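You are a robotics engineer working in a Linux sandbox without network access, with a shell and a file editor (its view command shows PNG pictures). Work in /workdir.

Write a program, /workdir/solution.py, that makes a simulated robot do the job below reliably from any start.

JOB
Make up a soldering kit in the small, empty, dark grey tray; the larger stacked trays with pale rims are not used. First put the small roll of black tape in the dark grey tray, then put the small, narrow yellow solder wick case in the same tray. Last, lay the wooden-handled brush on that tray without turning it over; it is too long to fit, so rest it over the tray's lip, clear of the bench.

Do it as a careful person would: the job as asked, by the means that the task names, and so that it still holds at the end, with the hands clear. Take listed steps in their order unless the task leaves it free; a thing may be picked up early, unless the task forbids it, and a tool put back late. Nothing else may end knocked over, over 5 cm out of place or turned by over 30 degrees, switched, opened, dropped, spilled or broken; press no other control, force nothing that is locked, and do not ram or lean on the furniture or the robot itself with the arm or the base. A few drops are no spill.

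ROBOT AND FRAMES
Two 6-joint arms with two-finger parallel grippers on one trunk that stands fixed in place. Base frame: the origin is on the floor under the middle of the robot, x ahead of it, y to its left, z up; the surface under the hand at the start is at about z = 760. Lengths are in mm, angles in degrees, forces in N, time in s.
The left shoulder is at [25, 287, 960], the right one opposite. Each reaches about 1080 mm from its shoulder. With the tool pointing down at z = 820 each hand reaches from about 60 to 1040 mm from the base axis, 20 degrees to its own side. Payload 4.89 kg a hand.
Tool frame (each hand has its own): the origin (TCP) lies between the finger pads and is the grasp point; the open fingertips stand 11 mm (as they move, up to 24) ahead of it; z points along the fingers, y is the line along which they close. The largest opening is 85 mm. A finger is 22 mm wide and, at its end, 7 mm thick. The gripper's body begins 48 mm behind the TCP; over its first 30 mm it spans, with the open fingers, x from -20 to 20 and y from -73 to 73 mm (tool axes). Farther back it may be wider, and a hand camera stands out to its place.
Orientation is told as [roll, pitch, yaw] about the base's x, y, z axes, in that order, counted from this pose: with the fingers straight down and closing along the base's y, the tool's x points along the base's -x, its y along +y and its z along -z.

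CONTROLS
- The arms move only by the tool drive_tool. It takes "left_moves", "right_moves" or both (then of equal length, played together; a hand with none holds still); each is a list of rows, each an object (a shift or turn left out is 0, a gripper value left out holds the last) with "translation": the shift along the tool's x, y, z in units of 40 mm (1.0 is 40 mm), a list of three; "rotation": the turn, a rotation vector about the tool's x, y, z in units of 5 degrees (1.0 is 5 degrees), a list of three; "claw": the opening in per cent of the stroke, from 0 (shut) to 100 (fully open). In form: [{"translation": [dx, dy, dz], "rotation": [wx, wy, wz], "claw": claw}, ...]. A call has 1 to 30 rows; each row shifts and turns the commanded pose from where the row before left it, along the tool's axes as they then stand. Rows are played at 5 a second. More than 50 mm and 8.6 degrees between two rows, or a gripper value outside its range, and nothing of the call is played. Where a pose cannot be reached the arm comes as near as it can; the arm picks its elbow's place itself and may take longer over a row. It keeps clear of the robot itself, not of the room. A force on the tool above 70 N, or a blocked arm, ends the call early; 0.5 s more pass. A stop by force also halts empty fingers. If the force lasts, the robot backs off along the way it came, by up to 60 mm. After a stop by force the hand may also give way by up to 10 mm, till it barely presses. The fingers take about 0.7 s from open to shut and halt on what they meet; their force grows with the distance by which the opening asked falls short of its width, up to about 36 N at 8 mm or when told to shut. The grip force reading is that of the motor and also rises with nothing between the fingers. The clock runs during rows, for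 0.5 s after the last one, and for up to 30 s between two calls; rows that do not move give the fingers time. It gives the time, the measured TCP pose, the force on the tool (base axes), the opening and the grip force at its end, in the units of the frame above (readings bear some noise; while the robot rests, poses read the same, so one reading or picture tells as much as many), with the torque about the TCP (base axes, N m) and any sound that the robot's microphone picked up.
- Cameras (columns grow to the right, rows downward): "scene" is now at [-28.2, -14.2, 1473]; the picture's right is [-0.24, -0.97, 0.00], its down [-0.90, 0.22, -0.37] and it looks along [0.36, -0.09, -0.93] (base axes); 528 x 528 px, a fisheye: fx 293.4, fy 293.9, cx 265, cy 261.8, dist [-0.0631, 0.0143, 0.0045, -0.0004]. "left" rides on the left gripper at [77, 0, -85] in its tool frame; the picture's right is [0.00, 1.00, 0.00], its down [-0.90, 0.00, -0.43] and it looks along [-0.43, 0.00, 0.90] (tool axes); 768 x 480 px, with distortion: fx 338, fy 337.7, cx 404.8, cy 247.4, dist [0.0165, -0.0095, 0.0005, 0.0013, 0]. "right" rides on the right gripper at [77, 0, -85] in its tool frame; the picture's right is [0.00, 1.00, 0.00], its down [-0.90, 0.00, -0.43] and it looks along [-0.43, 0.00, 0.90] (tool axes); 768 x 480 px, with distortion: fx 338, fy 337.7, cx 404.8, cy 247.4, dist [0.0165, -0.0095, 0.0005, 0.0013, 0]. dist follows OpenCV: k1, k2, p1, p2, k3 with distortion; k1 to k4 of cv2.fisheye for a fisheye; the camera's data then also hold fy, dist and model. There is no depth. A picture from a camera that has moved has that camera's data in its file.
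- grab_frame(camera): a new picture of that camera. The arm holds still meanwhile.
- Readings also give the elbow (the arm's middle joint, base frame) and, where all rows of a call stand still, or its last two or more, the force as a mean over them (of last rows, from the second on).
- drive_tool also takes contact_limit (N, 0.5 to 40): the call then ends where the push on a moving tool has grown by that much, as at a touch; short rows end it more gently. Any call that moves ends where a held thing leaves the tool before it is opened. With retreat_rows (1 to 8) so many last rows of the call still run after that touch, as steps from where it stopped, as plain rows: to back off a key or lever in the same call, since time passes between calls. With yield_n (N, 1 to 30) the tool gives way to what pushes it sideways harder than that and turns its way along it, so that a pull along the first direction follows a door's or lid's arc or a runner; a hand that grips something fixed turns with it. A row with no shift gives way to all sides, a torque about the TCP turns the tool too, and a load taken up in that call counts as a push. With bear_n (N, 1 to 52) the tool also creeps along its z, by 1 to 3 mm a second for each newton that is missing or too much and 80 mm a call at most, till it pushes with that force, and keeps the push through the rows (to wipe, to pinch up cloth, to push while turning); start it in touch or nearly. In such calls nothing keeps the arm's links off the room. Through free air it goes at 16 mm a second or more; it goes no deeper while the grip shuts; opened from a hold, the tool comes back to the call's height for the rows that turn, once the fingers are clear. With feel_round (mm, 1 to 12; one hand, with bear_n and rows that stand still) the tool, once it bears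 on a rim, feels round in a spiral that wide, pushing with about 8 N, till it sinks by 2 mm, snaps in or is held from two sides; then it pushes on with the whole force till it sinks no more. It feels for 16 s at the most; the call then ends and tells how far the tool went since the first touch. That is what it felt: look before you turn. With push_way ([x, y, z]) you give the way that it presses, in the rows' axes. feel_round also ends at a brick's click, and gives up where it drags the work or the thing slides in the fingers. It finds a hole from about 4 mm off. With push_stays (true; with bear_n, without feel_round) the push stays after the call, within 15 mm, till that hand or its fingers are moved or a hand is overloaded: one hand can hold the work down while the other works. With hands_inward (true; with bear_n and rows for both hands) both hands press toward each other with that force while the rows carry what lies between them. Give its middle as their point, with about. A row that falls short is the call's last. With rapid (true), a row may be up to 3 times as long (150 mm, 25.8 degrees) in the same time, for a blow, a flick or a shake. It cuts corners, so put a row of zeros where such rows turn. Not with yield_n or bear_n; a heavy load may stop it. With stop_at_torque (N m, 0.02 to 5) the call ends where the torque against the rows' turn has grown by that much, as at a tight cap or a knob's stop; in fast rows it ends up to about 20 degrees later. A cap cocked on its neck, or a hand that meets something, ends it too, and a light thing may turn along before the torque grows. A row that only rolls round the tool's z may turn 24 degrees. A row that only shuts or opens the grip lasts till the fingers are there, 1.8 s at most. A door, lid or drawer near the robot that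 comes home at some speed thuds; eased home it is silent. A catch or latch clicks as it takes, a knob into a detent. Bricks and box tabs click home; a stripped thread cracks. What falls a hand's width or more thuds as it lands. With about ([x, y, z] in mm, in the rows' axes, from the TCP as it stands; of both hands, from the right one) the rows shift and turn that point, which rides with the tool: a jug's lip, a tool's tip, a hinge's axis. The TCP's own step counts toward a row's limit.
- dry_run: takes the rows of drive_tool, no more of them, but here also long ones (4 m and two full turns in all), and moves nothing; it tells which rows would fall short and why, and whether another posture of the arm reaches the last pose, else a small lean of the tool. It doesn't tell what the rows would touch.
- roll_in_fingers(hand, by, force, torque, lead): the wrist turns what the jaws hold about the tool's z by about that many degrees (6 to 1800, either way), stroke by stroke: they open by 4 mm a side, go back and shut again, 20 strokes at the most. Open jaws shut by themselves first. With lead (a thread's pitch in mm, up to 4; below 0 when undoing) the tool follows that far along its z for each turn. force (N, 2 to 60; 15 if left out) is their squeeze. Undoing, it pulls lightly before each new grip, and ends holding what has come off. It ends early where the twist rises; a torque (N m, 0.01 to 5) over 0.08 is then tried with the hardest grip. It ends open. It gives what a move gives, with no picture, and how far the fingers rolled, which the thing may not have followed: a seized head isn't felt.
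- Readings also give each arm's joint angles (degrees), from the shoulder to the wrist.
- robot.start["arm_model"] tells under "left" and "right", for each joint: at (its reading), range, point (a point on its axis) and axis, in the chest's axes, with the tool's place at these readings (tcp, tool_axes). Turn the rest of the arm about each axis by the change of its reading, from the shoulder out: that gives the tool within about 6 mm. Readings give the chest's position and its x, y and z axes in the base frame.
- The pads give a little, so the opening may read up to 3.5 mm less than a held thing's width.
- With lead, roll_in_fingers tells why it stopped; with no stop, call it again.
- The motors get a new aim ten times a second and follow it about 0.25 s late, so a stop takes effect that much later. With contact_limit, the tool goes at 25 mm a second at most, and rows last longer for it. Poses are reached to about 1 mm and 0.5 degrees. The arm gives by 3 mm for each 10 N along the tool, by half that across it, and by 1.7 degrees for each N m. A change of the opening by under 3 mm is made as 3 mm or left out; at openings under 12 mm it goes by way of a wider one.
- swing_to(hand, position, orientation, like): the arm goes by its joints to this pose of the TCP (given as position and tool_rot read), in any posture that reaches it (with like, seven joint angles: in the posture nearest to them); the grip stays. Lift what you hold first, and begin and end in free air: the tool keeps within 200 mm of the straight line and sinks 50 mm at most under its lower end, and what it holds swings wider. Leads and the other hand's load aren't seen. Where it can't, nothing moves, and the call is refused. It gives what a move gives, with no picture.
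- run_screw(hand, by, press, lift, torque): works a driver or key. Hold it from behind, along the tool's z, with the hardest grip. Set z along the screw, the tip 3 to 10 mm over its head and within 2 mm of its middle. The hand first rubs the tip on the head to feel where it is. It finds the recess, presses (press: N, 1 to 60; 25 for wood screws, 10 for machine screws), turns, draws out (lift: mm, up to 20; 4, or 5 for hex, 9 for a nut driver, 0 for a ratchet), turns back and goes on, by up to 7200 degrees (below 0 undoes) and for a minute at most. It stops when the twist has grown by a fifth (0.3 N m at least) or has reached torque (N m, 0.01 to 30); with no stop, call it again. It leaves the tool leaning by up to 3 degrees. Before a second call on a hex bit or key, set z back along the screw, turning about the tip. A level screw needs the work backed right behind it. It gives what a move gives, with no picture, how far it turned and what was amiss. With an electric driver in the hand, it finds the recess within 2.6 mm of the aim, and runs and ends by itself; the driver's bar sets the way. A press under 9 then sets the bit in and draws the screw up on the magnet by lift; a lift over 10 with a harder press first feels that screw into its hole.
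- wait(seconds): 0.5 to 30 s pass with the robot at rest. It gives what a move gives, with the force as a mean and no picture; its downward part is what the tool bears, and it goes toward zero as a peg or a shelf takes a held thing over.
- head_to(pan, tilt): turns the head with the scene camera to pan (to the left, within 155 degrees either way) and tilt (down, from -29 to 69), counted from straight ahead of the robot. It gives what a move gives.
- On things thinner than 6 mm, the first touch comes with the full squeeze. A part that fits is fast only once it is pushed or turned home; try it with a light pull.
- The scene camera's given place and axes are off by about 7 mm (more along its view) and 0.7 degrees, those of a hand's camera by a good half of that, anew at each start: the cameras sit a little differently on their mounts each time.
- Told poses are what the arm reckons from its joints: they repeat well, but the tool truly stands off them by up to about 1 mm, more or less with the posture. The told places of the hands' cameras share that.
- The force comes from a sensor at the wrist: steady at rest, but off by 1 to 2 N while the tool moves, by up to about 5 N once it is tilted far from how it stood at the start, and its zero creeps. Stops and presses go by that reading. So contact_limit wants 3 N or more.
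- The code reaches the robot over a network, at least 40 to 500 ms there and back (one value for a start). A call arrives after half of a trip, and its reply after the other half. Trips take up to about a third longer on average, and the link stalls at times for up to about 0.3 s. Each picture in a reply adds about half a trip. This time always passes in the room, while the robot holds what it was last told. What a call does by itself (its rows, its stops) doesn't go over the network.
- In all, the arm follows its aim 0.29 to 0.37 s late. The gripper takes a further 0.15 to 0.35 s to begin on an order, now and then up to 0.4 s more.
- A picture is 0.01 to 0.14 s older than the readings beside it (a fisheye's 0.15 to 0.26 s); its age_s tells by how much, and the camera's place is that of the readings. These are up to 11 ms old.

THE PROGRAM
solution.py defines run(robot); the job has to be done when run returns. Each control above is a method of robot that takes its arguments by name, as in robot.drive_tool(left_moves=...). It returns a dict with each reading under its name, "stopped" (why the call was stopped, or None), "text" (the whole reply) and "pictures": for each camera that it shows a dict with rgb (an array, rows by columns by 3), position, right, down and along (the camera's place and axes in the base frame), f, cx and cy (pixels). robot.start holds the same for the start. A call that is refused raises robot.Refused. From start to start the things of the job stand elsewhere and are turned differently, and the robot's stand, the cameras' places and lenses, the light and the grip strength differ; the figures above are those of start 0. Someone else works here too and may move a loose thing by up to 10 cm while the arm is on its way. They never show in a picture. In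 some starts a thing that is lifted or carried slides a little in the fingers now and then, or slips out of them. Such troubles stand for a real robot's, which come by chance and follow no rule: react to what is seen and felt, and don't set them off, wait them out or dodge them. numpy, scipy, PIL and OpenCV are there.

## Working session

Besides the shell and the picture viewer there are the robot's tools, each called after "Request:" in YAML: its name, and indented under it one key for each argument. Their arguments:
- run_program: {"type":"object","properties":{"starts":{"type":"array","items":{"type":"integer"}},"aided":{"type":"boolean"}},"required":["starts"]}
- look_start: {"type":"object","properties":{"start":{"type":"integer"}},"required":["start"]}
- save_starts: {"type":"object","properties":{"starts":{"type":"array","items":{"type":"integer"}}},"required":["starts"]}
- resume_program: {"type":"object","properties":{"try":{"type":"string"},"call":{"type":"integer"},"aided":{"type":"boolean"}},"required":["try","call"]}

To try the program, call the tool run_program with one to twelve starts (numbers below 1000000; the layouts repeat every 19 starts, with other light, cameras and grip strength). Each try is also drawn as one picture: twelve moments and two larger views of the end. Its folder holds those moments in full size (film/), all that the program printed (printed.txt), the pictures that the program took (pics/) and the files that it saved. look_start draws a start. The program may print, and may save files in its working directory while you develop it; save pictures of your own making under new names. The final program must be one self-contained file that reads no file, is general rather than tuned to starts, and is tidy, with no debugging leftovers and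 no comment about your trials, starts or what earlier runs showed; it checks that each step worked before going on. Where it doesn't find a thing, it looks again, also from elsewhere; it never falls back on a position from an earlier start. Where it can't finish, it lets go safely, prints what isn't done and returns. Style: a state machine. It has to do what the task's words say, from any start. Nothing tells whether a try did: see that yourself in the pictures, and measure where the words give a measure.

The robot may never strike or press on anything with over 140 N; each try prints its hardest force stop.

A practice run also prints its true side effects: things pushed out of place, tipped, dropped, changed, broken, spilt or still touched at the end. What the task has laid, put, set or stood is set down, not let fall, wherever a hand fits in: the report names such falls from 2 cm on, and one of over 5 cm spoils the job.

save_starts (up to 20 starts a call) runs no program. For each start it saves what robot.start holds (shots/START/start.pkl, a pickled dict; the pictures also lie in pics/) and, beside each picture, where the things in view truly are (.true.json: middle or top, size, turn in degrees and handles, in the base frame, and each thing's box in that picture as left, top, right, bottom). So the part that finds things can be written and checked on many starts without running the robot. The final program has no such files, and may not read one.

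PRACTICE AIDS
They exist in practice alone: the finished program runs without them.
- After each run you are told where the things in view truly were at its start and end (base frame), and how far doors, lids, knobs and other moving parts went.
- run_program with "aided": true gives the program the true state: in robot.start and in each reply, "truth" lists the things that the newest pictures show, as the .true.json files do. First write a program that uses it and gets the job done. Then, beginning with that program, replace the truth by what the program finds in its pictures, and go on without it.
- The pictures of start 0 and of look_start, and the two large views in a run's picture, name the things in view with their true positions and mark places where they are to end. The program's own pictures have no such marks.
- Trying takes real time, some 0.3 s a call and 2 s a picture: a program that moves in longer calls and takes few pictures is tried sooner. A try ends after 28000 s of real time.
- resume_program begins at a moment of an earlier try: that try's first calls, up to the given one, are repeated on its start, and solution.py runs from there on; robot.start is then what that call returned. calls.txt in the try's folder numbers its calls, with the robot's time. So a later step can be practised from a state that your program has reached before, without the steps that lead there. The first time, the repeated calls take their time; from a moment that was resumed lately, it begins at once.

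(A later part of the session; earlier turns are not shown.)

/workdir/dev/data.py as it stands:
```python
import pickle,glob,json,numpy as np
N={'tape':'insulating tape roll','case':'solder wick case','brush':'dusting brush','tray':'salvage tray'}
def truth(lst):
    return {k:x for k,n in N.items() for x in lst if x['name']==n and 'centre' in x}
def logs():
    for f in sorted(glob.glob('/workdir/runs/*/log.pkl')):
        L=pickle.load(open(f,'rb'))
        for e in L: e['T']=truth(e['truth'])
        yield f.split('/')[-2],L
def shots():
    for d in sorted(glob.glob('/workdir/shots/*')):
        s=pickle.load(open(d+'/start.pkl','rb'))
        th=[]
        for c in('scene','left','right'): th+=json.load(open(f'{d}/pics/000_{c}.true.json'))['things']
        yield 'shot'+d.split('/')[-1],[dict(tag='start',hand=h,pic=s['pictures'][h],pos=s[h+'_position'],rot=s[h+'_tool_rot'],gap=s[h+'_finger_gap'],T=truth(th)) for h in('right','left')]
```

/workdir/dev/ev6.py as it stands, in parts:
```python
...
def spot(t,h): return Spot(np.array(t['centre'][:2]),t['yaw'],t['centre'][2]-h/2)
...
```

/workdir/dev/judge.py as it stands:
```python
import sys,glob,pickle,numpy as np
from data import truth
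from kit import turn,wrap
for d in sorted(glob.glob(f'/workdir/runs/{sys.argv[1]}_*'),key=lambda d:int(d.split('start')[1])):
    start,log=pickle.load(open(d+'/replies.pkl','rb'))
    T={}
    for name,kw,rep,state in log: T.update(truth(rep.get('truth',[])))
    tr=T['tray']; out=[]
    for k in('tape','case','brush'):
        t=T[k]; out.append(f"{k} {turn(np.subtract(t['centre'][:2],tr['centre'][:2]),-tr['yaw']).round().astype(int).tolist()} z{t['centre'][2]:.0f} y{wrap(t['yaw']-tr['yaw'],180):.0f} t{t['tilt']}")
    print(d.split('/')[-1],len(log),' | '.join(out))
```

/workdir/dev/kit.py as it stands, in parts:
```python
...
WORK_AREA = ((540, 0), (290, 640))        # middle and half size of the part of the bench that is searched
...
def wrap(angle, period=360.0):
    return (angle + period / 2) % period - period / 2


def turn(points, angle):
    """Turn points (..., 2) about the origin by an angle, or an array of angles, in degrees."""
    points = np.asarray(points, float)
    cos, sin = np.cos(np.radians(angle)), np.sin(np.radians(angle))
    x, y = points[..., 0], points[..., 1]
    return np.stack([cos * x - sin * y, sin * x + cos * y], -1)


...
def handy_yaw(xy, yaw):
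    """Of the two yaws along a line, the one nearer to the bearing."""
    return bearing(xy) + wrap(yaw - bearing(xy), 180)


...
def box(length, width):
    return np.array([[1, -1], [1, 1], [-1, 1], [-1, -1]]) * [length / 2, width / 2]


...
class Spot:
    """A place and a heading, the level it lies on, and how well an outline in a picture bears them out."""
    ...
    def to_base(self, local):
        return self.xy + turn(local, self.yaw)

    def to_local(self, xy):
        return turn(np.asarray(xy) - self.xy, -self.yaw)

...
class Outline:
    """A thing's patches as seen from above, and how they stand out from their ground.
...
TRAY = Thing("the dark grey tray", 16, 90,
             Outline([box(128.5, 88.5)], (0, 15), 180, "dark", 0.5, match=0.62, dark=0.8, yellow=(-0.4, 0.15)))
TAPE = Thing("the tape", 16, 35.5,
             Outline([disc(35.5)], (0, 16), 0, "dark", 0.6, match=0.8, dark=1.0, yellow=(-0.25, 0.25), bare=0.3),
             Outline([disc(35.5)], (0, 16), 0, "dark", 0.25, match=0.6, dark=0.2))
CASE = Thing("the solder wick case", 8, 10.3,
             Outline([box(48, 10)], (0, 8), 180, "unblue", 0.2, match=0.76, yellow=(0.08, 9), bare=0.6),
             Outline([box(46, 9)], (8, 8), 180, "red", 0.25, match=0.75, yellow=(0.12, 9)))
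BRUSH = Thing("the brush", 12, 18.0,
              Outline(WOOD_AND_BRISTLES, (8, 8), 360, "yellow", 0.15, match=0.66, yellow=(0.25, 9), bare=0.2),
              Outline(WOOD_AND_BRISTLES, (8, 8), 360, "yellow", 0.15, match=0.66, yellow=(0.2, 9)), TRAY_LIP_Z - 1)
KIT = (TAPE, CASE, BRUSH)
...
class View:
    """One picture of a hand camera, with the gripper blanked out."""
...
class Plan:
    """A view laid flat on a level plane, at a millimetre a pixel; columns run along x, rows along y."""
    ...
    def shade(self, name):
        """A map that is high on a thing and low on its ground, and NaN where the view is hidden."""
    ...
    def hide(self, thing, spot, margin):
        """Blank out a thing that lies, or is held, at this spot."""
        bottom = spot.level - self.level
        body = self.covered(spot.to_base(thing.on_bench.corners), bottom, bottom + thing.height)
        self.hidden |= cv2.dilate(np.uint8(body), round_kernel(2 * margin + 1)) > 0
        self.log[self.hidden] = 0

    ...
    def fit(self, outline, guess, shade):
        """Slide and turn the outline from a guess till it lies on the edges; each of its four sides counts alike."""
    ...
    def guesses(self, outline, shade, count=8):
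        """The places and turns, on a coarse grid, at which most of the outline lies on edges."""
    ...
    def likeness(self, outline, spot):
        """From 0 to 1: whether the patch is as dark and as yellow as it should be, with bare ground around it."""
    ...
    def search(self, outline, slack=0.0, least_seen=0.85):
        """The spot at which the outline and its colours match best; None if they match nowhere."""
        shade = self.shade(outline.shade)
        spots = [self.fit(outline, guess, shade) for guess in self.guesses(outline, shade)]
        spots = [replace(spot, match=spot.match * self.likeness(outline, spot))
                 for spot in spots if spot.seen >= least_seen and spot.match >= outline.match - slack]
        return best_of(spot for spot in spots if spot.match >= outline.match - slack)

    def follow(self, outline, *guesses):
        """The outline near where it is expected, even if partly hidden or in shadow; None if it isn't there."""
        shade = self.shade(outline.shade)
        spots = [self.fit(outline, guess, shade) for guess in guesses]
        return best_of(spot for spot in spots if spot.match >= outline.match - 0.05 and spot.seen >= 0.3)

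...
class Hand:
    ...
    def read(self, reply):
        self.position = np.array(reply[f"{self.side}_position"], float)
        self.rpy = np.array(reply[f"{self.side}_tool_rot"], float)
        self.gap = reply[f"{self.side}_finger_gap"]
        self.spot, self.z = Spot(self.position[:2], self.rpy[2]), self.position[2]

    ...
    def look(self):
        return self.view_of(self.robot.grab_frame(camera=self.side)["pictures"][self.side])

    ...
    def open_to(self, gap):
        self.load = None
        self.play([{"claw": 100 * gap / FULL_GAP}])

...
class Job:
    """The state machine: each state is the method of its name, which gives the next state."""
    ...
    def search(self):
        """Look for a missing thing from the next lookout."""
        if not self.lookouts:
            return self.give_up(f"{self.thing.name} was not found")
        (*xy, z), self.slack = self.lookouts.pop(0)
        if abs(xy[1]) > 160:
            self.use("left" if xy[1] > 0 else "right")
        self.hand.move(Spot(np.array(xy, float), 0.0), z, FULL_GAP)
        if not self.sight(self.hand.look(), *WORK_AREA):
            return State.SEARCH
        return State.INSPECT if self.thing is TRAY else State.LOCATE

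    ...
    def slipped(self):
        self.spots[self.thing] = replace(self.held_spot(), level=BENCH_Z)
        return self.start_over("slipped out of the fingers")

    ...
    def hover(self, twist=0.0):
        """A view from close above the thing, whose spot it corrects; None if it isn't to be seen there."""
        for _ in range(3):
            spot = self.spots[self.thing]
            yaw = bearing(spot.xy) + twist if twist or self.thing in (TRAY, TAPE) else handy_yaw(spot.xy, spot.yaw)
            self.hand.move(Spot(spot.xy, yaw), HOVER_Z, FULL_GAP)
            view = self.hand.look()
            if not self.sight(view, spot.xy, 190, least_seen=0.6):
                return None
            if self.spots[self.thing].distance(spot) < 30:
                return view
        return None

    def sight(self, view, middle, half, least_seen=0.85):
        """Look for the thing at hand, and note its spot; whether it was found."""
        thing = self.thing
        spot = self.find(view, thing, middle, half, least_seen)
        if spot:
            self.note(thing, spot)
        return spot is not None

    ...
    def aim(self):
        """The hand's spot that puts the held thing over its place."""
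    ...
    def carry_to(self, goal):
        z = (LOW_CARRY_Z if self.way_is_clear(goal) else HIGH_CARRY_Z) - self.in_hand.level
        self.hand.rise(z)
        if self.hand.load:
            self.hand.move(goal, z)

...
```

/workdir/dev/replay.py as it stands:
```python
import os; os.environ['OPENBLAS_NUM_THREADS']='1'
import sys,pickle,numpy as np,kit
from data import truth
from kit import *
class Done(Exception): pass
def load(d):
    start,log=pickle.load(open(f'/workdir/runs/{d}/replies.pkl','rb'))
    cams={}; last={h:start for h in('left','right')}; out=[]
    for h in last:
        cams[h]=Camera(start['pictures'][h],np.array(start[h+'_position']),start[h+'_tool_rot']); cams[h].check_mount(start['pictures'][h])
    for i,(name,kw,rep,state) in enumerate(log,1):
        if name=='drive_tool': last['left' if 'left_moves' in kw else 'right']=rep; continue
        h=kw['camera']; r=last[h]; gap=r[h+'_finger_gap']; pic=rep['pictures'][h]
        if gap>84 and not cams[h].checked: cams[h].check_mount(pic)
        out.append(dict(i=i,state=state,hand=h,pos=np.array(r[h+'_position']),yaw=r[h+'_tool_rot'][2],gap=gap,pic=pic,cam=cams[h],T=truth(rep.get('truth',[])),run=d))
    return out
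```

```bash
cd /workdir/dev && python judge.py 009 | cut -c1-130; cat > marg.py <<'E'
import sys,glob,pickle,re,numpy as np
from collections import defaultdict
from data import truth
from kit import turn,wrap
M=defaultdict(list); moves=[]; cal=[]
for pre in sys.argv[1:]:
  for d in sorted(glob.glob(f'/workdir/runs/{pre}_*')):
    name=d.split('/')[-1]
    lines=open(d+'/trace.txt').read().splitlines()
    for l in lines:
        m=re.search(r"^(\d+) (\w+) -> (\w+) (\w+).*'spot', \[.*?\], -?\d+, \d+, ([\d.]+), (?:np.float64\()?([\d.]+)",l)
        if m: M[(m[2],m[3],m[4])].append((float(m[5]),float(m[6]),name))
        if 'cal False' in l and 'survey' not in l: cal.append((name,l.split()[1]))
    start,log=pickle.load(open(d+'/replies.pkl','rb'))
    K={}; last={}
    for i,(nm,kw,rep,state) in enumerate(log,1):
        if nm=='drive_tool':
            h='left' if 'left_moves' in kw else 'right'; last[h]=rep
            if state=='grip' and kw[h+'_moves']==[{'claw':0}]:
                p=np.array(rep[h+'_position']); k=min(('tape','case','brush'),key=lambda k:np.linalg.norm(np.array(K[k]['centre'][:2])-p[:2]) if k in K else 1e9)
                e=turn(np.array(K[k]['centre'][:2])-p[:2],-rep[h+'_tool_rot'][2]); M[('graspErr',k,'')].append((-abs(e[1]),-abs(e[0]),name))
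                M[('opening',k,'')].append((log[i-2][2][h+'_finger_gap'],0,name))
            if state=='carry': M[('carryz','','')].append((-rep[h+'_position'][2],0,name))
            continue
        T=truth(rep.get('truth',[]))
        for k,t in T.items():
            if k in K and state in('reach','locate','inspect','search') and t['centre'][2]==K[k]['centre'][2] and t['centre'][2]<769 and np.linalg.norm(np.subtract(t['centre'],K[k]['centre']))>8:
                moves.append((name,state,k,K[k]['centre'][:2],t['centre'][:2],round(wrap(t['yaw']-K[k]['yaw']))))
            K[k]=t
for k,v in sorted(M.items()):
    v.sort(); print(k,len(v),'min',[(round(float(a),2),round(float(b),2),n[9:]) for a,b,n in v[:3]],'med',round(float(v[len(v)//2][0]),2))
for m in moves: print(m)
print(cal)
E
python marg.py 008 009
```

```text
009_start69 84 tape [26, 19] z772 y-15 t0 | case [-28, 16] z768 y0 t0 | brush [1, -19] z781 y0 t1
009_start70 84 tape [-24, -18] z772 y-3 t0 | case [29, -15] z768 y0 t0 | brush [-4, 20] z781 y0 t1
009_start71 75 tape [-25, -19] z772 y13 t0 | case [29, -15] z768 y0 t0 | brush [-6, 19] z781 y0 t1
009_start72 84 tape [25, 19] z772 y26 t0 | case [-28, 16] z768 y0 t0 | brush [5, -20] z781 y0 t1
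009_start73 75 tape [-25, -19] z772 y-77 t0 | case [27, -16] z768 y0 t0 | brush [0, 19] z781 y-1 t1
009_start74 84 tape [24, 19] z772 y28 t0 | case [-29, 16] z768 y0 t0 | brush [1, -20] z781 y0 t1
009_start75 83 tape [-24, -18] z772 y80 t0 | case [28, -17] z768 y0 t0 | brush [-2, 19] z781 y-1 t1
009_start77 84 tape [-25, -19] z772 y-43 t0 | case [31, -16] z768 y0 t0 | brush [-4, 19] z781 y1 t1
009_start78 75 tape [-24, -20] z772 y19 t0 | case [26, -16] z768 y-1 t0 | brush [1, 18] z781 y-1 t1
009_start79 74 tape [25, 19] z772 y72 t0 | case [-28, 17] z768 y0 t0 | brush [-4, -18] z781 y0 t1
009_start80 85 tape [25, 18] z772 y-90 t0 | case [-31, 16] z768 y0 t0 | brush [2, -19] z781 y0 t1
009_start81 75 tape [-24, -19] z772 y4 t0 | case [29, -17] z768 y-1 t0 | brush [-3, 18] z781 y-1 t1
('carry', 'LOCATE', 'brush') 1 min [(0.0, 0.0, '65')] med 0.0
('carry', 'SET_DOWN', 'brush') 24 min [(0.7, 1.0, '58'), (0.91, 1.0, '60'), (0.92, 1.0, '72')] med 1.0
('carry', 'SET_DOWN', 'solde') 24 min [(0.83, 1.0, '60'), (0.92, 1.0, '74'), (0.99, 1.0, '79')] med 1.0
('carry', 'SET_DOWN', 'tape') 24 min [(0.99, 1.0, '57'), (0.99, 1.0, '71'), (1.0, 1.0, '58')] med 1.0
('carryz', '', '') 79 min [(-939.9, 0.0, '65'), (-848.0, 0.0, '80'), (-846.6, 0.0, '66')] med -820.6
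('finish', 'END', 'dark') 24 min [(0.79, 1.0, '57'), (0.79, 1.0, '58'), (0.79, 1.0, '60')] med 0.81
('graspErr', 'brush', '') 25 min [(-1.52, -0.54, '65'), (-1.35, -0.47, '57'), (-1.32, -0.44, '80')] med -0.44
('graspErr', 'case', '') 24 min [(-1.35, -2.8, '57'), (-1.34, -1.36, '75'), (-1.27, -1.2, '74')] med -0.44
('graspErr', 'tape', '') 24 min [(-1.45, -0.74, '75'), (-0.79, -1.34, '67'), (-0.76, -2.2, '60')] med -0.38
('grip', 'CARRY', 'brush') 25 min [(0.7, 1.0, '58'), (0.91, 1.0, '60'), (0.92, 1.0, '72')] med 1.0
('grip', 'CARRY', 'solde') 24 min [(0.83, 1.0, '60'), (0.92, 1.0, '74'), (0.99, 1.0, '79')] med 1.0
('grip', 'CARRY', 'tape') 24 min [(0.99, 1.0, '57'), (0.99, 1.0, '71'), (1.0, 1.0, '58')] med 1.0
('inspect', 'FINISH', 'dark') 24 min [(0.79, 1.0, '57'), (0.79, 1.0, '58'), (0.79, 1.0, '60')] med 0.81
('inspect', 'LOCATE', 'brush') 24 min [(0.94, 1.0, '72'), (0.97, 1.0, '67'), (0.97, 1.0, '70')] med 0.99
('inspect', 'LOCATE', 'solde') 23 min [(0.85, 1.0, '61'), (0.98, 1.0, '58'), (1.0, 1.0, '57')] med 1.0
('inspect', 'LOCATE', 'tape') 24 min [(0.95, 1.0, '72'), (1.0, 1.0, '57'), (1.0, 1.0, '58')] med 1.0
('locate', 'REACH', 'brush') 30 min [(0.96, 1.0, '60'), (0.96, 1.0, '70'), (0.96, 1.0, '73')] med 0.99
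('locate', 'REACH', 'solde') 30 min [(1.0, 1.0, '57'), (1.0, 1.0, '58'), (1.0, 1.0, '59')] med 1.0
('locate', 'REACH', 'tape') 24 min [(0.94, 1.0, '72'), (0.99, 1.0, '71'), (1.0, 1.0, '57')] med 1.0
('opening', 'brush', '') 25 min [(28.1, 0.0, '70'), (28.1, 0.0, '75'), (36.7, 0.0, '81')] med 37.2
('opening', 'case', '') 24 min [(28.8, 0.0, '61'), (28.8, 0.0, '62'), (28.8, 0.0, '63')] med 29.2
('opening', 'tape', '') 24 min [(53.8, 0.0, '81'), (54.0, 0.0, '57'), (54.0, 0.0, '58')] med 54.1
('reach', 'GRIP', 'brush') 25 min [(0.7, 1.0, '58'), (0.91, 1.0, '60'), (0.92, 1.0, '72')] med 1.0
('reach', 'GRIP', 'solde') 24 min [(0.83, 1.0, '60'), (0.92, 1.0, '74'), (0.99, 1.0, '79')] med 1.0
('reach', 'GRIP', 'tape') 24 min [(0.99, 1.0, '57'), (0.99, 1.0, '71'), (1.0, 1.0, '58')] med 1.0
('reach', 'LOCATE', 'brush') 5 min [(0.97, 1.0, '68'), (0.99, 1.0, '65'), (0.99, 1.0, '66')] med 0.99
('reach', 'LOCATE', 'solde') 6 min [(1.0, 1.0, '59'), (1.0, 1.0, '61'), (1.0, 1.0, '70')] med 1.0
('search', 'LOCATE', 'solde') 1 min [(1.0, 1.0, '80')] med 1.0
('set_down', 'INSPECT', 'dark') 72 min [(0.96, 0.39, '58'), (0.96, 0.41, '65'), (0.96, 0.66, '58')] med 1.0
('survey', 'INSPECT', 'dark') 24 min [(0.91, 0.93, '65'), (1.0, 1.0, '57'), (1.0, 1.0, '58')] med 1.0
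('008_start59', 'reach', 'case', [514.0, -250.0], [584.0, -234.0], 0)
('008_start61', 'reach', 'case', [430.0, -333.0], [505.0, -311.0], 1)
('008_start65', 'locate', 'brush', [518.0, 275.0], [511.0, 244.0], -11)
('008_start65', 'reach', 'brush', [511.0, 244.0], [539.0, 305.0], 6)
('008_start66', 'reach', 'brush', [497.0, 297.0], [544.0, 260.0], -9)
('008_start68', 'reach', 'brush', [397.0, 112.0], [464.0, 72.0], 15)
('009_start69', 'reach', 'brush', [506.0, 164.0], [519.0, 80.0], -18)
('009_start70', 'reach', 'case', [467.0, -420.0], [535.0, -457.0], 1)
('009_start72', 'reach', 'case', [517.0, -183.0], [603.0, -195.0], 12)
('009_start74', 'reach', 'brush', [438.0, 165.0], [467.0, 123.0], -7)
('009_start75', 'reach', 'case', [566.0, -358.0], [545.0, -305.0], -5)
('009_start77', 'reach', 'case', [374.0, -162.0], [370.0, -219.0], 2)
[]
```

```bash
cd /workdir/dev && cat > drop.py <<'E'


# ---- development only: let things fall over their place and near the tray's lip, to practise the recovery
_plain_carry = Job.carry
_DROPS = {TAPE: 1, CASE: 3, BRUSH: 1}
def _dropping_carry(self):
    done = self.__dict__.setdefault('_dropped', Counter())
    if done[self.thing] >= _DROPS[self.thing]:
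        return _plain_carry(self)
    done[self.thing] += 1
    rng = self.__dict__.setdefault('_rng', np.random.default_rng(int(abs(self.robot.start['left_position'][0]) * 10)))
    tray = self.spots[TRAY]
    towards = np.sign(tray.to_local(tray.xy + [100, 0])[1])
    if done[self.thing] == 1:
        self.carry_to(self.aim())
        print('DROP over the place', self.thing.name)
    else:
        local = np.array([rng.uniform(-40, 40), towards * (44 + rng.uniform(-4, 14))])
        xy = tray.to_base(local)
        yaw = handy_yaw(xy, tray.yaw + rng.uniform(-90, 90))
        self.carry_to(Spot(xy, yaw))
        print('DROP', self.thing.name, local.round(), round(wrap(yaw - tray.yaw, 180)))
    self.hand.open_to(self.thing.width + 12)
    return self.slipped()
Job.carry = _dropping_carry
E
cat kit.py tail.py drop.py > ../solution.py
```

```text
(no output)
```

Request:
run_program:
  starts: [82,83,84,88]
  aided: true

```text
start 82: the program ran to its end; ended at 325 s after 149 calls; force stops 0; side effects: none; picture: runs/010_start82/film.png
truly, at the start (base frame, mm): insulating tape roll middle [525.0, -298.0, 768.0], turned -112.0 degrees; salvage tray top [450.0, -123.0, 764.0], turned -154.0 degrees; solder wick case middle [556.0, -194.0, 764.0], turned -87.0 degrees; dusting brush middle [513.0, 44.0, 766.0], turned 55.0 degrees; salvage tray middle [450.0, -123.0, 768.0], turned -154.0 degrees; flux carton middle [626.0, 185.0, 782.0], turned 82.0 degrees; mini computer middle [460.0, -632.0, 779.0], turned 90.0 degrees; foam-lined tray middle [680.0, -498.0, 766.0], turned 97.0 degrees; foam-lined tray middle [703.0, -496.0, 778.0], turned 94.0 degrees; gel pen middle [757.0, 201.0, 815.0], turned 84.0 degrees; ballpoint pen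 middle [769.0, 207.0, 827.0], turned 89.0 degrees; glue carton middle [635.0, 293.0, 781.0], turned 85.0 degrees; rosin lid middle [613.0, -122.0, 803.0], turned 90.0 degrees; pen cup middle [751.0, 214.0, 790.0], turned 90.0 degrees; rosin pot middle [613.0, -122.0, 779.0], turned 90.0 degrees; coin buzzer middle [628.0, -137.0, 762.0], turned 90.0 degrees
truly, at the end (base frame, mm): insulating tape roll middle [465.0, -94.0, 772.0], turned -120.0 degrees; salvage tray top [450.0, -123.0, 764.0], turned -153.0 degrees; solder wick case middle [419.0, -121.0, 768.0], turned -153.0 degrees; dusting brush middle [457.0, -139.0, 781.0], turned 27.0 degrees; salvage tray middle [450.0, -123.0, 768.0], turned -153.0 degrees; video cord middle [350.0, -717.0, 850.0]; mini computer middle [460.0, -632.0, 779.0], turned 90.0 degrees; monitor middle [435.0, -840.0, 974.0], turned 90.0 degrees; multimeter dial middle [665.0, 476.0, 926.0], turned to 0.0 degrees (shut 0.0, open 180.0); multimeter middle [661.0, 476.0, 908.0], turned 89.0 degrees
truly, parts that move: multimeter dial turns from 0 (shut) to 180 (open) degrees: 0 at the start, 0 to 0 on the way, 0 at the end; parts box lid turns from 0 (shut) to 175 (open) degrees: -0 at the start, -0 to -0 on the way, -0 at the end
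DROP over the place the tape
the tape slipped out of the fingers; looking again
DROP over the place the solder wick case
the solder wick case slipped out of the fingers; looking again
DROP the solder wick case [ -0. -49.] -78
the solder wick case slipped out of the fingers; looking again
DROP the solder wick case [  8. -46.] 85
the solder wick case slipped out of the fingers; looking again
DROP over the place the brush
the brush slipped out of the fingers; looking again
the tape: in place
the solder wick case: in place
the brush: in place

start 83: the program ran to its end; ended at 288 s after 143 calls; force stops 0; side effects: none; picture: runs/010_start83/film.png
truly, at the start (base frame, mm): insulating tape roll middle [495.0, -497.0, 768.0], turned -32.0 degrees; salvage tray top [546.0, -289.0, 764.0], turned 140.0 degrees; solder wick case middle [612.0, -112.0, 764.0], turned 87.0 degrees; dusting brush middle [576.0, 380.0, 766.0], turned 115.0 degrees; salvage tray middle [546.0, -289.0, 768.0], turned 140.0 degrees; monitor power button middle [518.0, -700.0, 938.0], slid to -0.0 (shut 0.0, open 2.0); flux carton middle [676.0, 135.0, 782.0], turned 82.0 degrees; glue carton middle [685.0, 243.0, 781.0], turned 85.0 degrees; mini computer middle [510.0, -682.0, 779.0], turned 90.0 degrees; gel pen middle [807.0, 151.0, 815.0], turned 84.0 degrees; ballpoint pen middle [819.0, 157.0, 827.0], turned 89.0 degrees; pen cup middle [801.0, 164.0, 790.0], turned 90.0 degrees; foam-lined tray middle [730.0, -548.0, 766.0], turned 97.0 degrees; foam-lined tray middle [753.0, -546.0, 778.0], turned 94.0 degrees; rosin lid middle [663.0, -172.0, 803.0], turned 90.0 degrees; rosin pot middle [663.0, -172.0, 779.0], turned 90.0 degrees
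truly, at the end (base frame, mm): insulating tape roll middle [514.0, -290.0, 772.0], turned 58.0 degrees; salvage tray top [544.0, -291.0, 764.0], turned 140.0 degrees; solder wick case middle [524.0, -261.0, 769.0], turned 141.0 degrees; dusting brush middle [555.0, -276.0, 781.0], turned -38.0 degrees; salvage tray middle [544.0, -291.0, 768.0], turned 140.0 degrees; video cord middle [400.0, -767.0, 850.0]; mini computer middle [510.0, -682.0, 779.0], turned 90.0 degrees
truly, parts that move: monitor power button slides from 0 (shut) to 2 (open) mm: -0 at the start, -0 to -0 on the way, -0 at the end; multimeter dial turns from 0 (shut) to 180 (open) degrees: 0 at the start, 0 to 0 on the way, 0 at the end; parts box lid turns from 0 (shut) to 175 (open) degrees: -0 at the start, -0 to -0 on the way, -0 at the end
DROP over the place the tape
the tape slipped out of the fingers; looking again
DROP over the place the solder wick case
the solder wick case slipped out of the fingers; looking again
DROP the solder wick case [ 32. -54.] -9
the solder wick case slipped out of the fingers; looking again
DROP the solder wick case [ 16. -42.] -31
the solder wick case slipped out of the fingers; looking again
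the solder wick case was not reached: the hand met something; looking again
DROP over the place the brush
the brush slipped out of the fingers; looking again
the tape: in place
the solder wick case: in place
the brush: in place

start 84: the program ran to its end; ended at 321 s after 156 calls; force stops 0; side effects: none; picture: runs/010_start84/film.png
truly, at the start (base frame, mm): insulating tape roll middle [556.0, -188.0, 768.0], turned 121.0 degrees; salvage tray top [416.0, -80.0, 764.0], turned 101.0 degrees; solder wick case middle [633.0, -62.0, 764.0], turned -17.0 degrees; dusting brush middle [518.0, 275.0, 766.0], turned 49.0 degrees; salvage tray middle [416.0, -80.0, 768.0], turned 101.0 degrees; flux carton middle [676.0, 185.0, 782.0], turned 82.0 degrees; foam-lined tray middle [753.0, -496.0, 778.0], turned 94.0 degrees; foam-lined tray middle [730.0, -498.0, 766.0], turned 97.0 degrees; glue carton middle [685.0, 293.0, 781.0], turned 85.0 degrees; rosin lid middle [663.0, -122.0, 803.0], turned 90.0 degrees; coin buzzer middle [678.0, -137.0, 762.0], turned 90.0 degrees; rosin pot middle [663.0, -122.0, 779.0], turned 90.0 degrees; gel pen middle [807.0, 201.0, 815.0], turned 84.0 degrees; multimeter dial middle [715.0, 476.0, 926.0], turned to 0.0 degrees (shut 0.0, open 180.0); multimeter middle [711.0, 476.0, 908.0], turned 89.0 degrees; ballpoint pen middle [819.0, 207.0, 827.0], turned 89.0 degrees
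truly, at the end (base frame, mm): insulating tape roll middle [391.0, -60.0, 772.0], turned 148.0 degrees; salvage tray top [414.0, -80.0, 764.0], turned 100.0 degrees; solder wick case middle [403.0, -115.0, 769.0], turned 103.0 degrees; dusting brush middle [432.0, -73.0, 781.0], turned -80.0 degrees; salvage tray middle [414.0, -80.0, 768.0], turned 100.0 degrees; video cord middle [400.0, -717.0, 850.0]; mini computer middle [510.0, -632.0, 779.0], turned 90.0 degrees; monitor middle [485.0, -840.0, 974.0], turned 90.0 degrees
truly, parts that move: multimeter dial turns from 0 (shut) to 180 (open) degrees: 0 at the start, 0 to 0 on the way, 0 at the end; parts box lid turns from 0 (shut) to 175 (open) degrees: -0 at the start, -0 to -0 on the way, -0 at the end
DROP over the place the tape
the tape slipped out of the fingers; looking again
DROP over the place the solder wick case
the solder wick case slipped out of the fingers; looking again
DROP the solder wick case [-21. -47.] 70
the solder wick case slipped out of the fingers; looking again
DROP the solder wick case [-14. -50.] -80
the solder wick case slipped out of the fingers; looking again
the brush is not seen where it was; looking again
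DROP over the place the brush
the brush slipped out of the fingers; looking again
the tape: in place
the solder wick case: in place
the brush: in place

start 88: the program ran to its end; ended at 344 s after 153 calls; force stops 0; side effects: none; picture: runs/010_start88/film.png
truly, at the start (base frame, mm): insulating tape roll middle [507.0, -356.0, 768.0], turned -140.0 degrees; salvage tray top [585.0, -127.0, 764.0], turned 168.0 degrees; solder wick case middle [495.0, -268.0, 764.0], turned 88.0 degrees; dusting brush middle [506.0, 164.0, 766.0], turned 38.0 degrees; salvage tray middle [585.0, -127.0, 768.0], turned 168.0 degrees; mini computer middle [560.0, -632.0, 779.0], turned 90.0 degrees; flux carton middle [726.0, 185.0, 782.0], turned 82.0 degrees; video cord middle [450.0, -717.0, 850.0]; foam-lined tray middle [780.0, -498.0, 766.0], turned 97.0 degrees; foam-lined tray middle [803.0, -496.0, 778.0], turned 94.0 degrees; glue carton middle [735.0, 293.0, 781.0], turned 85.0 degrees; monitor middle [535.0, -840.0, 974.0], turned 90.0 degrees; rosin lid middle [713.0, -122.0, 803.0], turned 90.0 degrees; gel pen middle [857.0, 201.0, 815.0], turned 84.0 degrees; ballpoint pen middle [869.0, 207.0, 827.0], turned 89.0 degrees; rosin pot middle [713.0, -122.0, 779.0], turned 90.0 degrees
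truly, at the end (base frame, mm): insulating tape roll middle [561.0, -143.0, 772.0], turned 163.0 degrees; salvage tray top [590.0, -129.0, 764.0], turned 168.0 degrees; solder wick case middle [565.0, -61.0, 773.0], turned 85.0 degrees; dusting brush middle [506.0, 164.0, 766.0], turned 38.0 degrees; salvage tray middle [590.0, -129.0, 768.0], turned 168.0 degrees; video cord middle [450.0, -717.0, 850.0]; monitor middle [535.0, -840.0, 974.0], turned 90.0 degrees
truly, parts that move: multimeter dial turns from 0 (shut) to 180 (open) degrees: 0 at the start, 0 to 0 on the way, 0 at the end; parts box lid turns from 0 (shut) to 175 (open) degrees: -0 at the start, -0 to -0 on the way, -0 at the end
DROP over the place the tape
the tape slipped out of the fingers; looking again
DROP over the place the solder wick case
the solder wick case slipped out of the fingers; looking again
DROP the solder wick case [ 35. -45.] -85
the solder wick case slipped out of the fingers; looking again
the solder wick case was not reached: the hand met something; looking again
the tape: in place
the solder wick case: NOT DONE
the brush: NOT DONE
stopped early: the solder wick case was not found
```

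```bash
cd /workdir/dev && python judge.py 010; python tr.py 010_start88 80 115 | cut -c1-260; echo;  python tr.py 010_start83 80 112 | cut -c1-260; echo; python tr.py 010_start82 80 112 | cut -c1-260
python - <<'E'
import pickle,numpy as np
from PIL import Image,ImageDraw
from replay import load
ims=[]
for d in ('010_start88','010_start82','010_start84'):
    seen=set()
    for p in load(d):
        c=p['T'].get('case')
        if c and p['state']=='locate' and 10<c['tilt']%90<80 or (c and p['state']=='locate' and c['centre'][2] in range(770,780)):
            key=tuple(c['centre'])
            if key in seen: continue
            seen.add(key)
            im=Image.fromarray(p['pic']['rgb']).crop((284,130,524,310)).resize((480,360),Image.LANCZOS)
            ImageDraw.Draw(im).text((4,4),f"{d} {p['i']} {c['centre']} t{c['tilt']}",fill=(255,0,0)); ims.append(im)
ims=ims[:6]
W=Image.new('RGB',(1440,360*((len(ims)+2)//3)))
for i,im in enumerate(ims): W.paste(im,(480*(i%3),360*(i//3)))
W.save('z.png')
E
```

```text
010_start82 149 tape [-27, -19] z772 y33 t0 | case [27, -16] z768 y0 t180 | brush [1, 17] z781 y0 t1
010_start83 143 tape [24, 19] z772 y-82 t0 | case [35, -10] z769 y1 t90 | brush [1, -19] z781 y2 t1
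010_start84 156 tape [24, 19] z772 y48 t0 | case [-33, 17] z769 y3 t90 | brush [4, -19] z781 y0 t1
010_start88 153 tape [25, 20] z772 y-5 t0 | case [39, -61] z773 y-83 t23 | brush [143, -269] z766 y50 t0
102 search -> LOCATE solde l [ 500 -18 1100. ] -0.4 gap 85 ([722, 381], 22, 760, 0.77, 1.0) || 
104 locate -> REACH solde l [721 382 941] 22 gap 85 ([733, 364], 177, 760, 0.66, 1.0) || 
107 reach -> LOCATE solde l [733 363 940. ] -3.4 gap 28 ([733, 364], 177, 760, 0.66, 1.0) || STOP z826 F[-1, 0, 1]
109 locate -> SEARCH solde l [733 364 939] -3.4 gap 85 ([733, 364], 177, 760, 0.66, 1.0) || 

84 reach -> GRIP solde r [ 595 -212 784] -65 gap 29 ([595, -212], 114, 760, 1.0, 1.0) || 
86 grip -> CARRY solde r [ 595 -212 820] -65 gap 10 ([595, -212], 114, 760, 1.0, 1.0) ('held', -0.4) || 
90 carry -> LOCATE solde r [ 559 -245 940] -71 gap 29 ([558, -245], 109, 760, 0.0, 0.0) || 
94 locate -> REACH solde r [ 524 -258 940. ] -38 gap 84 ([526, -258], 142, 764, 1.0, 1.0) || tape [516, -287, 772] y58 t0 L[24, 18] ; case [527, -258, 769] y141 t90 L[34, -12]
101 reach -> INSPECT dark r [ 516. -251 940] -38 gap 20 ([545, -289], 140, 760, 1.0, 1.0) || STOP z804 F[1, 0, 1]
103 inspect -> LOCATE brush r [ 545 -289 939] -27 gap 84 ([577, 375], 114, 760, 1.0, 1.0) || 
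106 locate -> REACH brush l [576 376 939] 113 gap 85 ([576, 378], 115, 760, 0.97, 1.0) || 

84 reach -> GRIP solde r [ 505 -185 784] -5.6 gap 29 ([506, -185], -4, 760, 1.0, 1.0) || 
86 grip -> CARRY solde r [ 505 -186. 820] -5.6 gap 8.1 ([506, -185], -4, 760, 1.0, 1.0) ('held', 0.3) || 
90 carry -> LOCATE solde r [ 477 -158 940] -67 gap 30 ([478, -159], -68, 760, 0.0, 0.0) || 
92 locate -> REACH solde r [ 478. -159. 940] -67 gap 85 ([487, -177], 156, 760, 1.0, 0.77) || case [488, -177, 772] y151 t158 L[-10, 65]
99 reach -> GRIP solde r [ 503 -183 785] -24 gap 29 ([486, -176], 151, 760, 0.99, 0.73) || 
101 grip -> CARRY solde r [ 503 -183 820] -24 gap 10 ([486, -176], 151, 760, 0.99, 0.73) ('held', -18) || 
103 carry -> SET_DOWN solde r [ 435 -111 821] 26 gap 10 ([486, -176], 151, 760, 0.99, 0.73) ('held', -18) || case [421, -119, 809] y-153 t158 L[24, -16]
110 set_down -> INSPECT dark r [ 432 -113 940] 27 gap 18 ([449, -122], 27, 760, 1.0, 0.5) || STOP z789 F[0, 0, 1] ; case [419, -121, 777] y-153 t158 L[27, -15]
112 inspect -> LOCATE brush r [ 450 -122 940] -15 gap 85 ([508, 42], 55, 760, 0.99, 1.0) || case [419, -121, 768] y-153 t180 L[27, -15]
```

View /workdir/dev/z.png

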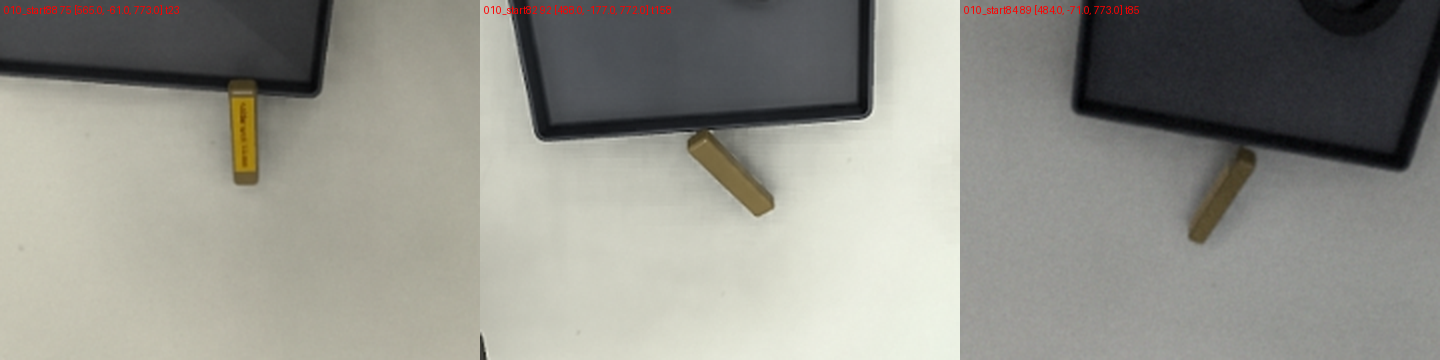

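```bash
cd /workdir/dev && cat > ev9.py <<'E'
from replay import *
import glob
cands={'a':Outline([box(46,10)],(8,14),180,"yellow",0.15,match=0.5,yellow=(.15,9)),
'b':Outline([box(46,10)],(12,12),180,"yellow",0.25,match=0.5,yellow=(.2,9))}
rows=[]
for d in sys.argv[1:]:
    seen=set()
    for p in load(d):
        T=p['T']
        if 'tray' not in T or abs(p['pos'][2]-940)>5 or p['gap']<84: continue
        tr=np.array(T['tray']['centre'][:2]); t=T.get('case')
        if np.linalg.norm(tr-p['pos'][:2])>130: continue
        key=(t and tuple(t['centre']), tuple(T['brush']['centre']) if 'brush' in T else 0)
        if key in seen: continue
        seen.add(key)
        plan=Plan(View(p['cam'],p['pic'],p['gap']),tr,110)
        out=[]
        for k,o in cands.items():
            s=plan.search(o)
            out.append(f"{k}: "+(f"{s.match:.2f} e{np.linalg.norm(s.xy-t['centre'][:2]) if t else 999:.0f} y{wrap(s.yaw-t['yaw'],180) if t else 0:.0f}" if s else '-'))
        L=turn(np.array(t['centre'][:2])-tr,-T['tray']['yaw']).round() if t else None
        if L is not None and abs(L).max()<90 or any('-'!=o[3:] for o in out): print(d[4:],p['i'],L,t and t['tilt'],' | '.join(out))
E
python ev9.py 010_start88 010_start82 010_start84 007_start50 007_start55 008_start68; grep -n "" ../runs/010_start88/trace.txt | sed -n 20,28p | cut -c1-150
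```

```text
start88 61 [-23.  21.] 0 a: 1.00 e4 y0 | b: 1.00 e4 y0
start88 75 [ 39. -61.] 23 a: - | b: -
start82 61 [ 26. -17.] 0 a: 1.00 e1 y0 | b: 0.88 e2 y-0
start82 75 [-23.  80.] 90 a: 0.96 e3 y2 | b: 0.90 e3 y0
start82 92 [-10.  65.] 158 a: 0.84 e2 y5 | b: 0.96 e2 y4
start82 112 [ 27. -15.] 180 a: 1.00 e1 y-0 | b: 0.97 e1 y1
start82 129 [ 27. -15.] 180 a: 0.97 e1 y-0 | b: 0.53 e36 y-25
start82 148 [ 27. -16.] 180 a: 1.00 e0 y-0 | b: 0.97 e1 y1
start84 61 [-33.  15.] 0 a: 1.00 e2 y1 | b: 0.73 e3 y1
start84 75 [-16. -76.] 0 a: 1.00 e3 y2 | b: 0.97 e3 y0
start84 89 [ -4. -68.] 85 a: 0.79 e2 y-6 | b: 0.81 e1 y-2
start84 109 [-31.  16.] 90 a: 1.00 e1 y-0 | b: 0.62 e1 y0
start84 136 [-31.  16.] 90 a: 0.80 e3 y1 | b: 0.54 e56 y18
start84 155 [-33.  17.] 90 a: 1.00 e1 y-1 | b: 0.64 e2 y-1
start50 69 [  8. -61.] 0 a: 1.00 e4 y-0 | b: 1.00 e4 y-0
start55 153 [-22. -65.] 0 a: 1.00 e4 y-0 | b: 0.89 e4 y0
start55 171 [ 18. -69.] 180 a: 1.00 e4 y0 | b: 0.98 e4 y0
start55 191 [-28.  16.] 180 a: 1.00 e3 y0 | b: 0.92 e4 y-0
start55 208 [-28.  16.] 180 a: 0.63 e33 y-58 | b: 0.51 e33 y-58
start68 51 [-27.  16.] 0 a: 1.00 e3 y-1 | b: 1.00 e3 y-1
start68 82 [-27.  16.] 0 a: 1.00 e4 y-1 | b: 0.99 e4 y-0
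20:73 carry -> LOCATE solde r [562.4 -77.4 940.3] -96.8 gap 22.6 ('spot', [564.7, -59.2], -97, 760, 0.0, 0.0) None cal True cpu 0.0
21:75 locate -> SEARCH solde r [565.1 -58.6 939.6] 83.0 gap 85.1 ('spot', [564.7, -59.2], -97, 760, 0.0, 0.0) None cal True cpu 0.5
22:77 search -> SEARCH solde r [ 600.4  -80.3 1020.6] -0.1 gap 85.1 ('spot', [564.7, -59.2], -97, 760, 0.0, 0.0) None cal True cpu 1.9
23:79 search -> SEARCH solde r [ 499.9  -20.1 1100.3] 0.0 gap 85.1 ('spot', [564.7, -59.2], -97, 760, 0.0, 0.0) None cal True cpu 1.8
24:81 search -> SEARCH solde r [ 380.5 -150.3 1019.9] 0.0 gap 85.1 ('spot', [564.7, -59.2], -97, 760, 0.0, 0.0) None cal True cpu 2.0
25:83 search -> SEARCH solde r [ 450.8 -300.1 1099.8] 0.0 gap 85.1 ('spot', [564.7, -59.2], -97, 760, 0.0, 0.0) None cal True cpu 1.9
26:85 search -> SEARCH solde r [ 560.5 -329.5 1019.9] 0.0 gap 85.1 ('spot', [564.7, -59.2], -97, 760, 0.0, 0.0) None cal True cpu 1.3
27:87 search -> SEARCH solde r [ 377.9  149.3 1018.9] 0.0 gap 85.1 ('spot', [564.7, -59.2], -97, 760, 0.0, 0.0) None cal True cpu 1.5
28:90 search -> SEARCH solde l [ 519.8  250.3 1020.1] 0.1 gap 85.1 ('spot', [564.7, -59.2], -97, 760, 0.0, 0.0) None cal True cpu 2.0
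```

```bash
cd /workdir/dev && python - <<'E'
from replay import *
import cv2
p=[p for p in load('010_start88') if p['i']==75][0]; T=p['T']; c=np.array(T['case']['centre'][:2]); print(T['case'],T['tray'])
v=View(p['cam'],p['pic'],p['gap']); tray=Spot(np.array(T['tray']['centre'][:2]),T['tray']['yaw'])
ims=[]
for hide,o in((1,CASE.on_bench),(0,Outline([box(46,10)],(8,14),180,"yellow",0.15,match=0.5,yellow=(.15,9)))):
    plan=Plan(v,c,60)
    if hide: plan.hide(TRAY,tray,3)
    sh=plan.shade(o.shade)
    for g in plan.guesses(o,sh):
        s=plan.fit(o,g,sh); print(hide,g.xy,g.yaw,'->',s.xy.round(),round(s.yaw),round(s.match,2),round(s.seen,2),plan.likeness(o,s))
    s=plan.fit(o,Spot(c,T['case']['yaw']),sh); print('from truth',s.xy.round(),round(s.yaw),round(s.match,2),round(s.seen,2),plan.likeness(o,s))
    ims.append(cv2.resize(np.uint8(np.clip(np.nan_to_num(sh,nan=-1)*120+60,0,255)),None,fx=4,fy=4))
cv2.imwrite('z.png',np.hstack(ims))
E
```

```text
{'name': 'solder wick case', 'centre': [565.0, -61.0, 773.0], 'size': [48.0, 10.0, 8.0], 'yaw': 85.0, 'tilt': 23, 'foot_top_z': [760.0, 786.0]} {'name': 'salvage tray', 'centre': [590.0, -129.0, 768.0], 'size': [130.0, 90.0, 16.0], 'yaw': 168.0, 'tilt': 0, 'foot_top_z': [760.0, 776.0]}
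1 [565. -61.] 90.0 -> [564. -63.] 85 1.0 0.63 1.0
1 [567. -41.] 75.0 -> [566. -42.] 79 0.23 1.0 1.0
1 [549. -53.] 15.0 -> [546. -52.] 1 0.17 1.0 0.0
from truth [564. -63.] 85 1.0 0.63 1.0
0 [565. -63.] 82.5 -> [564. -60.] 87 0.38 1.0 1.0
0 [577. -71.] 142.5 -> [577. -67.] 132 0.35 1.0 0.0
0 [561. -77.] 67.5 -> [563. -70.] 85 0.36 1.0 1.0
0 [567. -49.] 82.5 -> [565. -52.] 87 0.32 1.0 1.0
0 [553. -55.] 45.0 -> [553. -66.] 48 0.22 1.0 0.0
from truth [564. -60.] 85 0.37 1.0 1.0
```

```bash
cd /workdir/dev && cat > ev10.py <<'E'
# false positives in hover views when the true thing is blanked out
from replay import *
import glob
n=0; bad=[]
for d in sorted(glob.glob('/workdir/runs/00[89]_*'))[int(sys.argv[1])::2]:
    d=d.split('/')[-1]; K={}
    for p in load(d):
        K.update(p['T'])
        if p['state'] not in('inspect','locate') or 'tray' not in K: continue
        v=View(p['cam'],p['pic'],p['gap']); tray=Spot(np.array(K['tray']['centre'][:2]),K['tray']['yaw'])
        for k,th in (('tape',TAPE),('case',CASE),('brush',BRUSH)):
            if k=='brush' and K.get('brush',{'centre':[0,0,0]})['centre'][2]>775: continue
            plan=Plan(v,p['pos'][:2],190)
            if th is not BRUSH: plan.hide(TRAY,tray,3)
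            if k in K: plan.hide(th,Spot(np.array(K[k]['centre'][:2]),K[k]['yaw']),14)
            s=plan.search(th.on_bench,0.15,0.5); n+=1
            if s: bad.append((k,round(s.match-th.on_bench.match,2),round(s.seen,2),d,p['i'],s.xy.round().tolist(),tray.to_local(s.xy).round().tolist()))
bad.sort(key=lambda b:-b[1]); print(n,len(bad))
for b in bad[:14]: print(*b)
E
(python ev10.py 0 > o0.txt & python ev10.py 1 > o1.txt; wait); cat o0.txt o1.txt
```

```text
276 5
case -0.04 1.0 008_start67 31 [675.0, -185.0] [-206.0, 154.0]
brush -0.05 0.57 008_start67 31 [625.0, -118.0] [-238.0, 77.0]
case -0.11 1.0 008_start65 31 [657.0, -123.0] [-89.0, -228.0]
case -0.13 1.0 009_start78 31 [632.0, -384.0] [-164.0, 373.0]
brush -0.15 0.61 008_start57 9 [655.0, -56.0] [-98.0, 120.0]
276 21
brush -0.01 0.51 009_start72 40 [767.0, -52.0] [-241.0, -43.0]
case -0.03 1.0 008_start64 31 [680.0, -170.0] [-26.0, -177.0]
case -0.03 1.0 008_start66 7 [678.0, -67.0] [10.0, -140.0]
brush -0.03 0.64 008_start68 7 [655.0, -182.0] [125.0, -115.0]
brush -0.05 0.55 008_start64 29 [610.0, -124.0] [57.0, -167.0]
brush -0.05 0.58 008_start64 54 [733.0, 552.0] [397.0, -764.0]
brush -0.05 0.64 008_start68 29 [654.0, -183.0] [124.0, -115.0]
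case -0.07 1.0 008_start66 29 [678.0, -67.0] [10.0, -140.0]
case -0.08 1.0 008_start66 84 [678.0, -67.0] [10.0, -140.0]
case -0.08 1.0 009_start72 40 [724.0, -85.0] [-212.0, 2.0]
brush -0.1 0.57 008_start64 7 [610.0, -124.0] [57.0, -167.0]
case -0.1 1.0 008_start66 51 [678.0, -67.0] [10.0, -140.0]
case -0.1 0.57 009_start74 83 [458.0, -38.0] [64.0, -36.0]
brush -0.12 0.63 008_start62 31 [741.0, -74.0] [173.0, 51.0]
```

```bash
cd /workdir/dev && python - <<'E'
s=open('kit.py').read()
def rep(a,b,n=1):
    global s
    assert s.count(a)==n,(a,s.count(a))
    s=s.replace(a,b)
rep('"dark", 0.5, match=0.62','"dark", 0.5, match=0.66')
rep('"dark", 0.6, match=0.8,','"dark", 0.6, match=0.82,')
rep('"dark", 0.25, match=0.6,','"dark", 0.25, match=0.64,')
rep('"unblue", 0.2, match=0.76','"unblue", 0.2, match=0.81')
rep('"red", 0.25, match=0.75','"red", 0.25, match=0.78')
rep('match=0.66, yellow=(0.25, 9)','match=0.72, yellow=(0.25, 9)')
rep('match=0.66, yellow=(0.2, 9)','match=0.7, yellow=(0.2, 9)')
rep('outline.match - 0.05 and','outline.match - 0.1 and')
rep('least_seen=0.6)','least_seen=0.5)')
rep('''        """Look for a missing thing from the next lookout."""''','''        """Look for a missing thing from the next lookout; a weak match counts only near where it was last seen."""''')
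rep('''        if not self.sight(self.hand.look(), *WORK_AREA):
''','''        spot = self.spots[self.thing]
        area = (spot.xy, 170) if spot and self.slack else WORK_AREA
        if not self.sight(self.hand.look(), *area):
''')
open('kit.py','w').write(s)
E
awk 'length>120{print FILENAME": "FNR}' kit.py; cat kit.py tail.py drop.py > ../solution.py; python -c "import kit"
```

```text
(no output)
```

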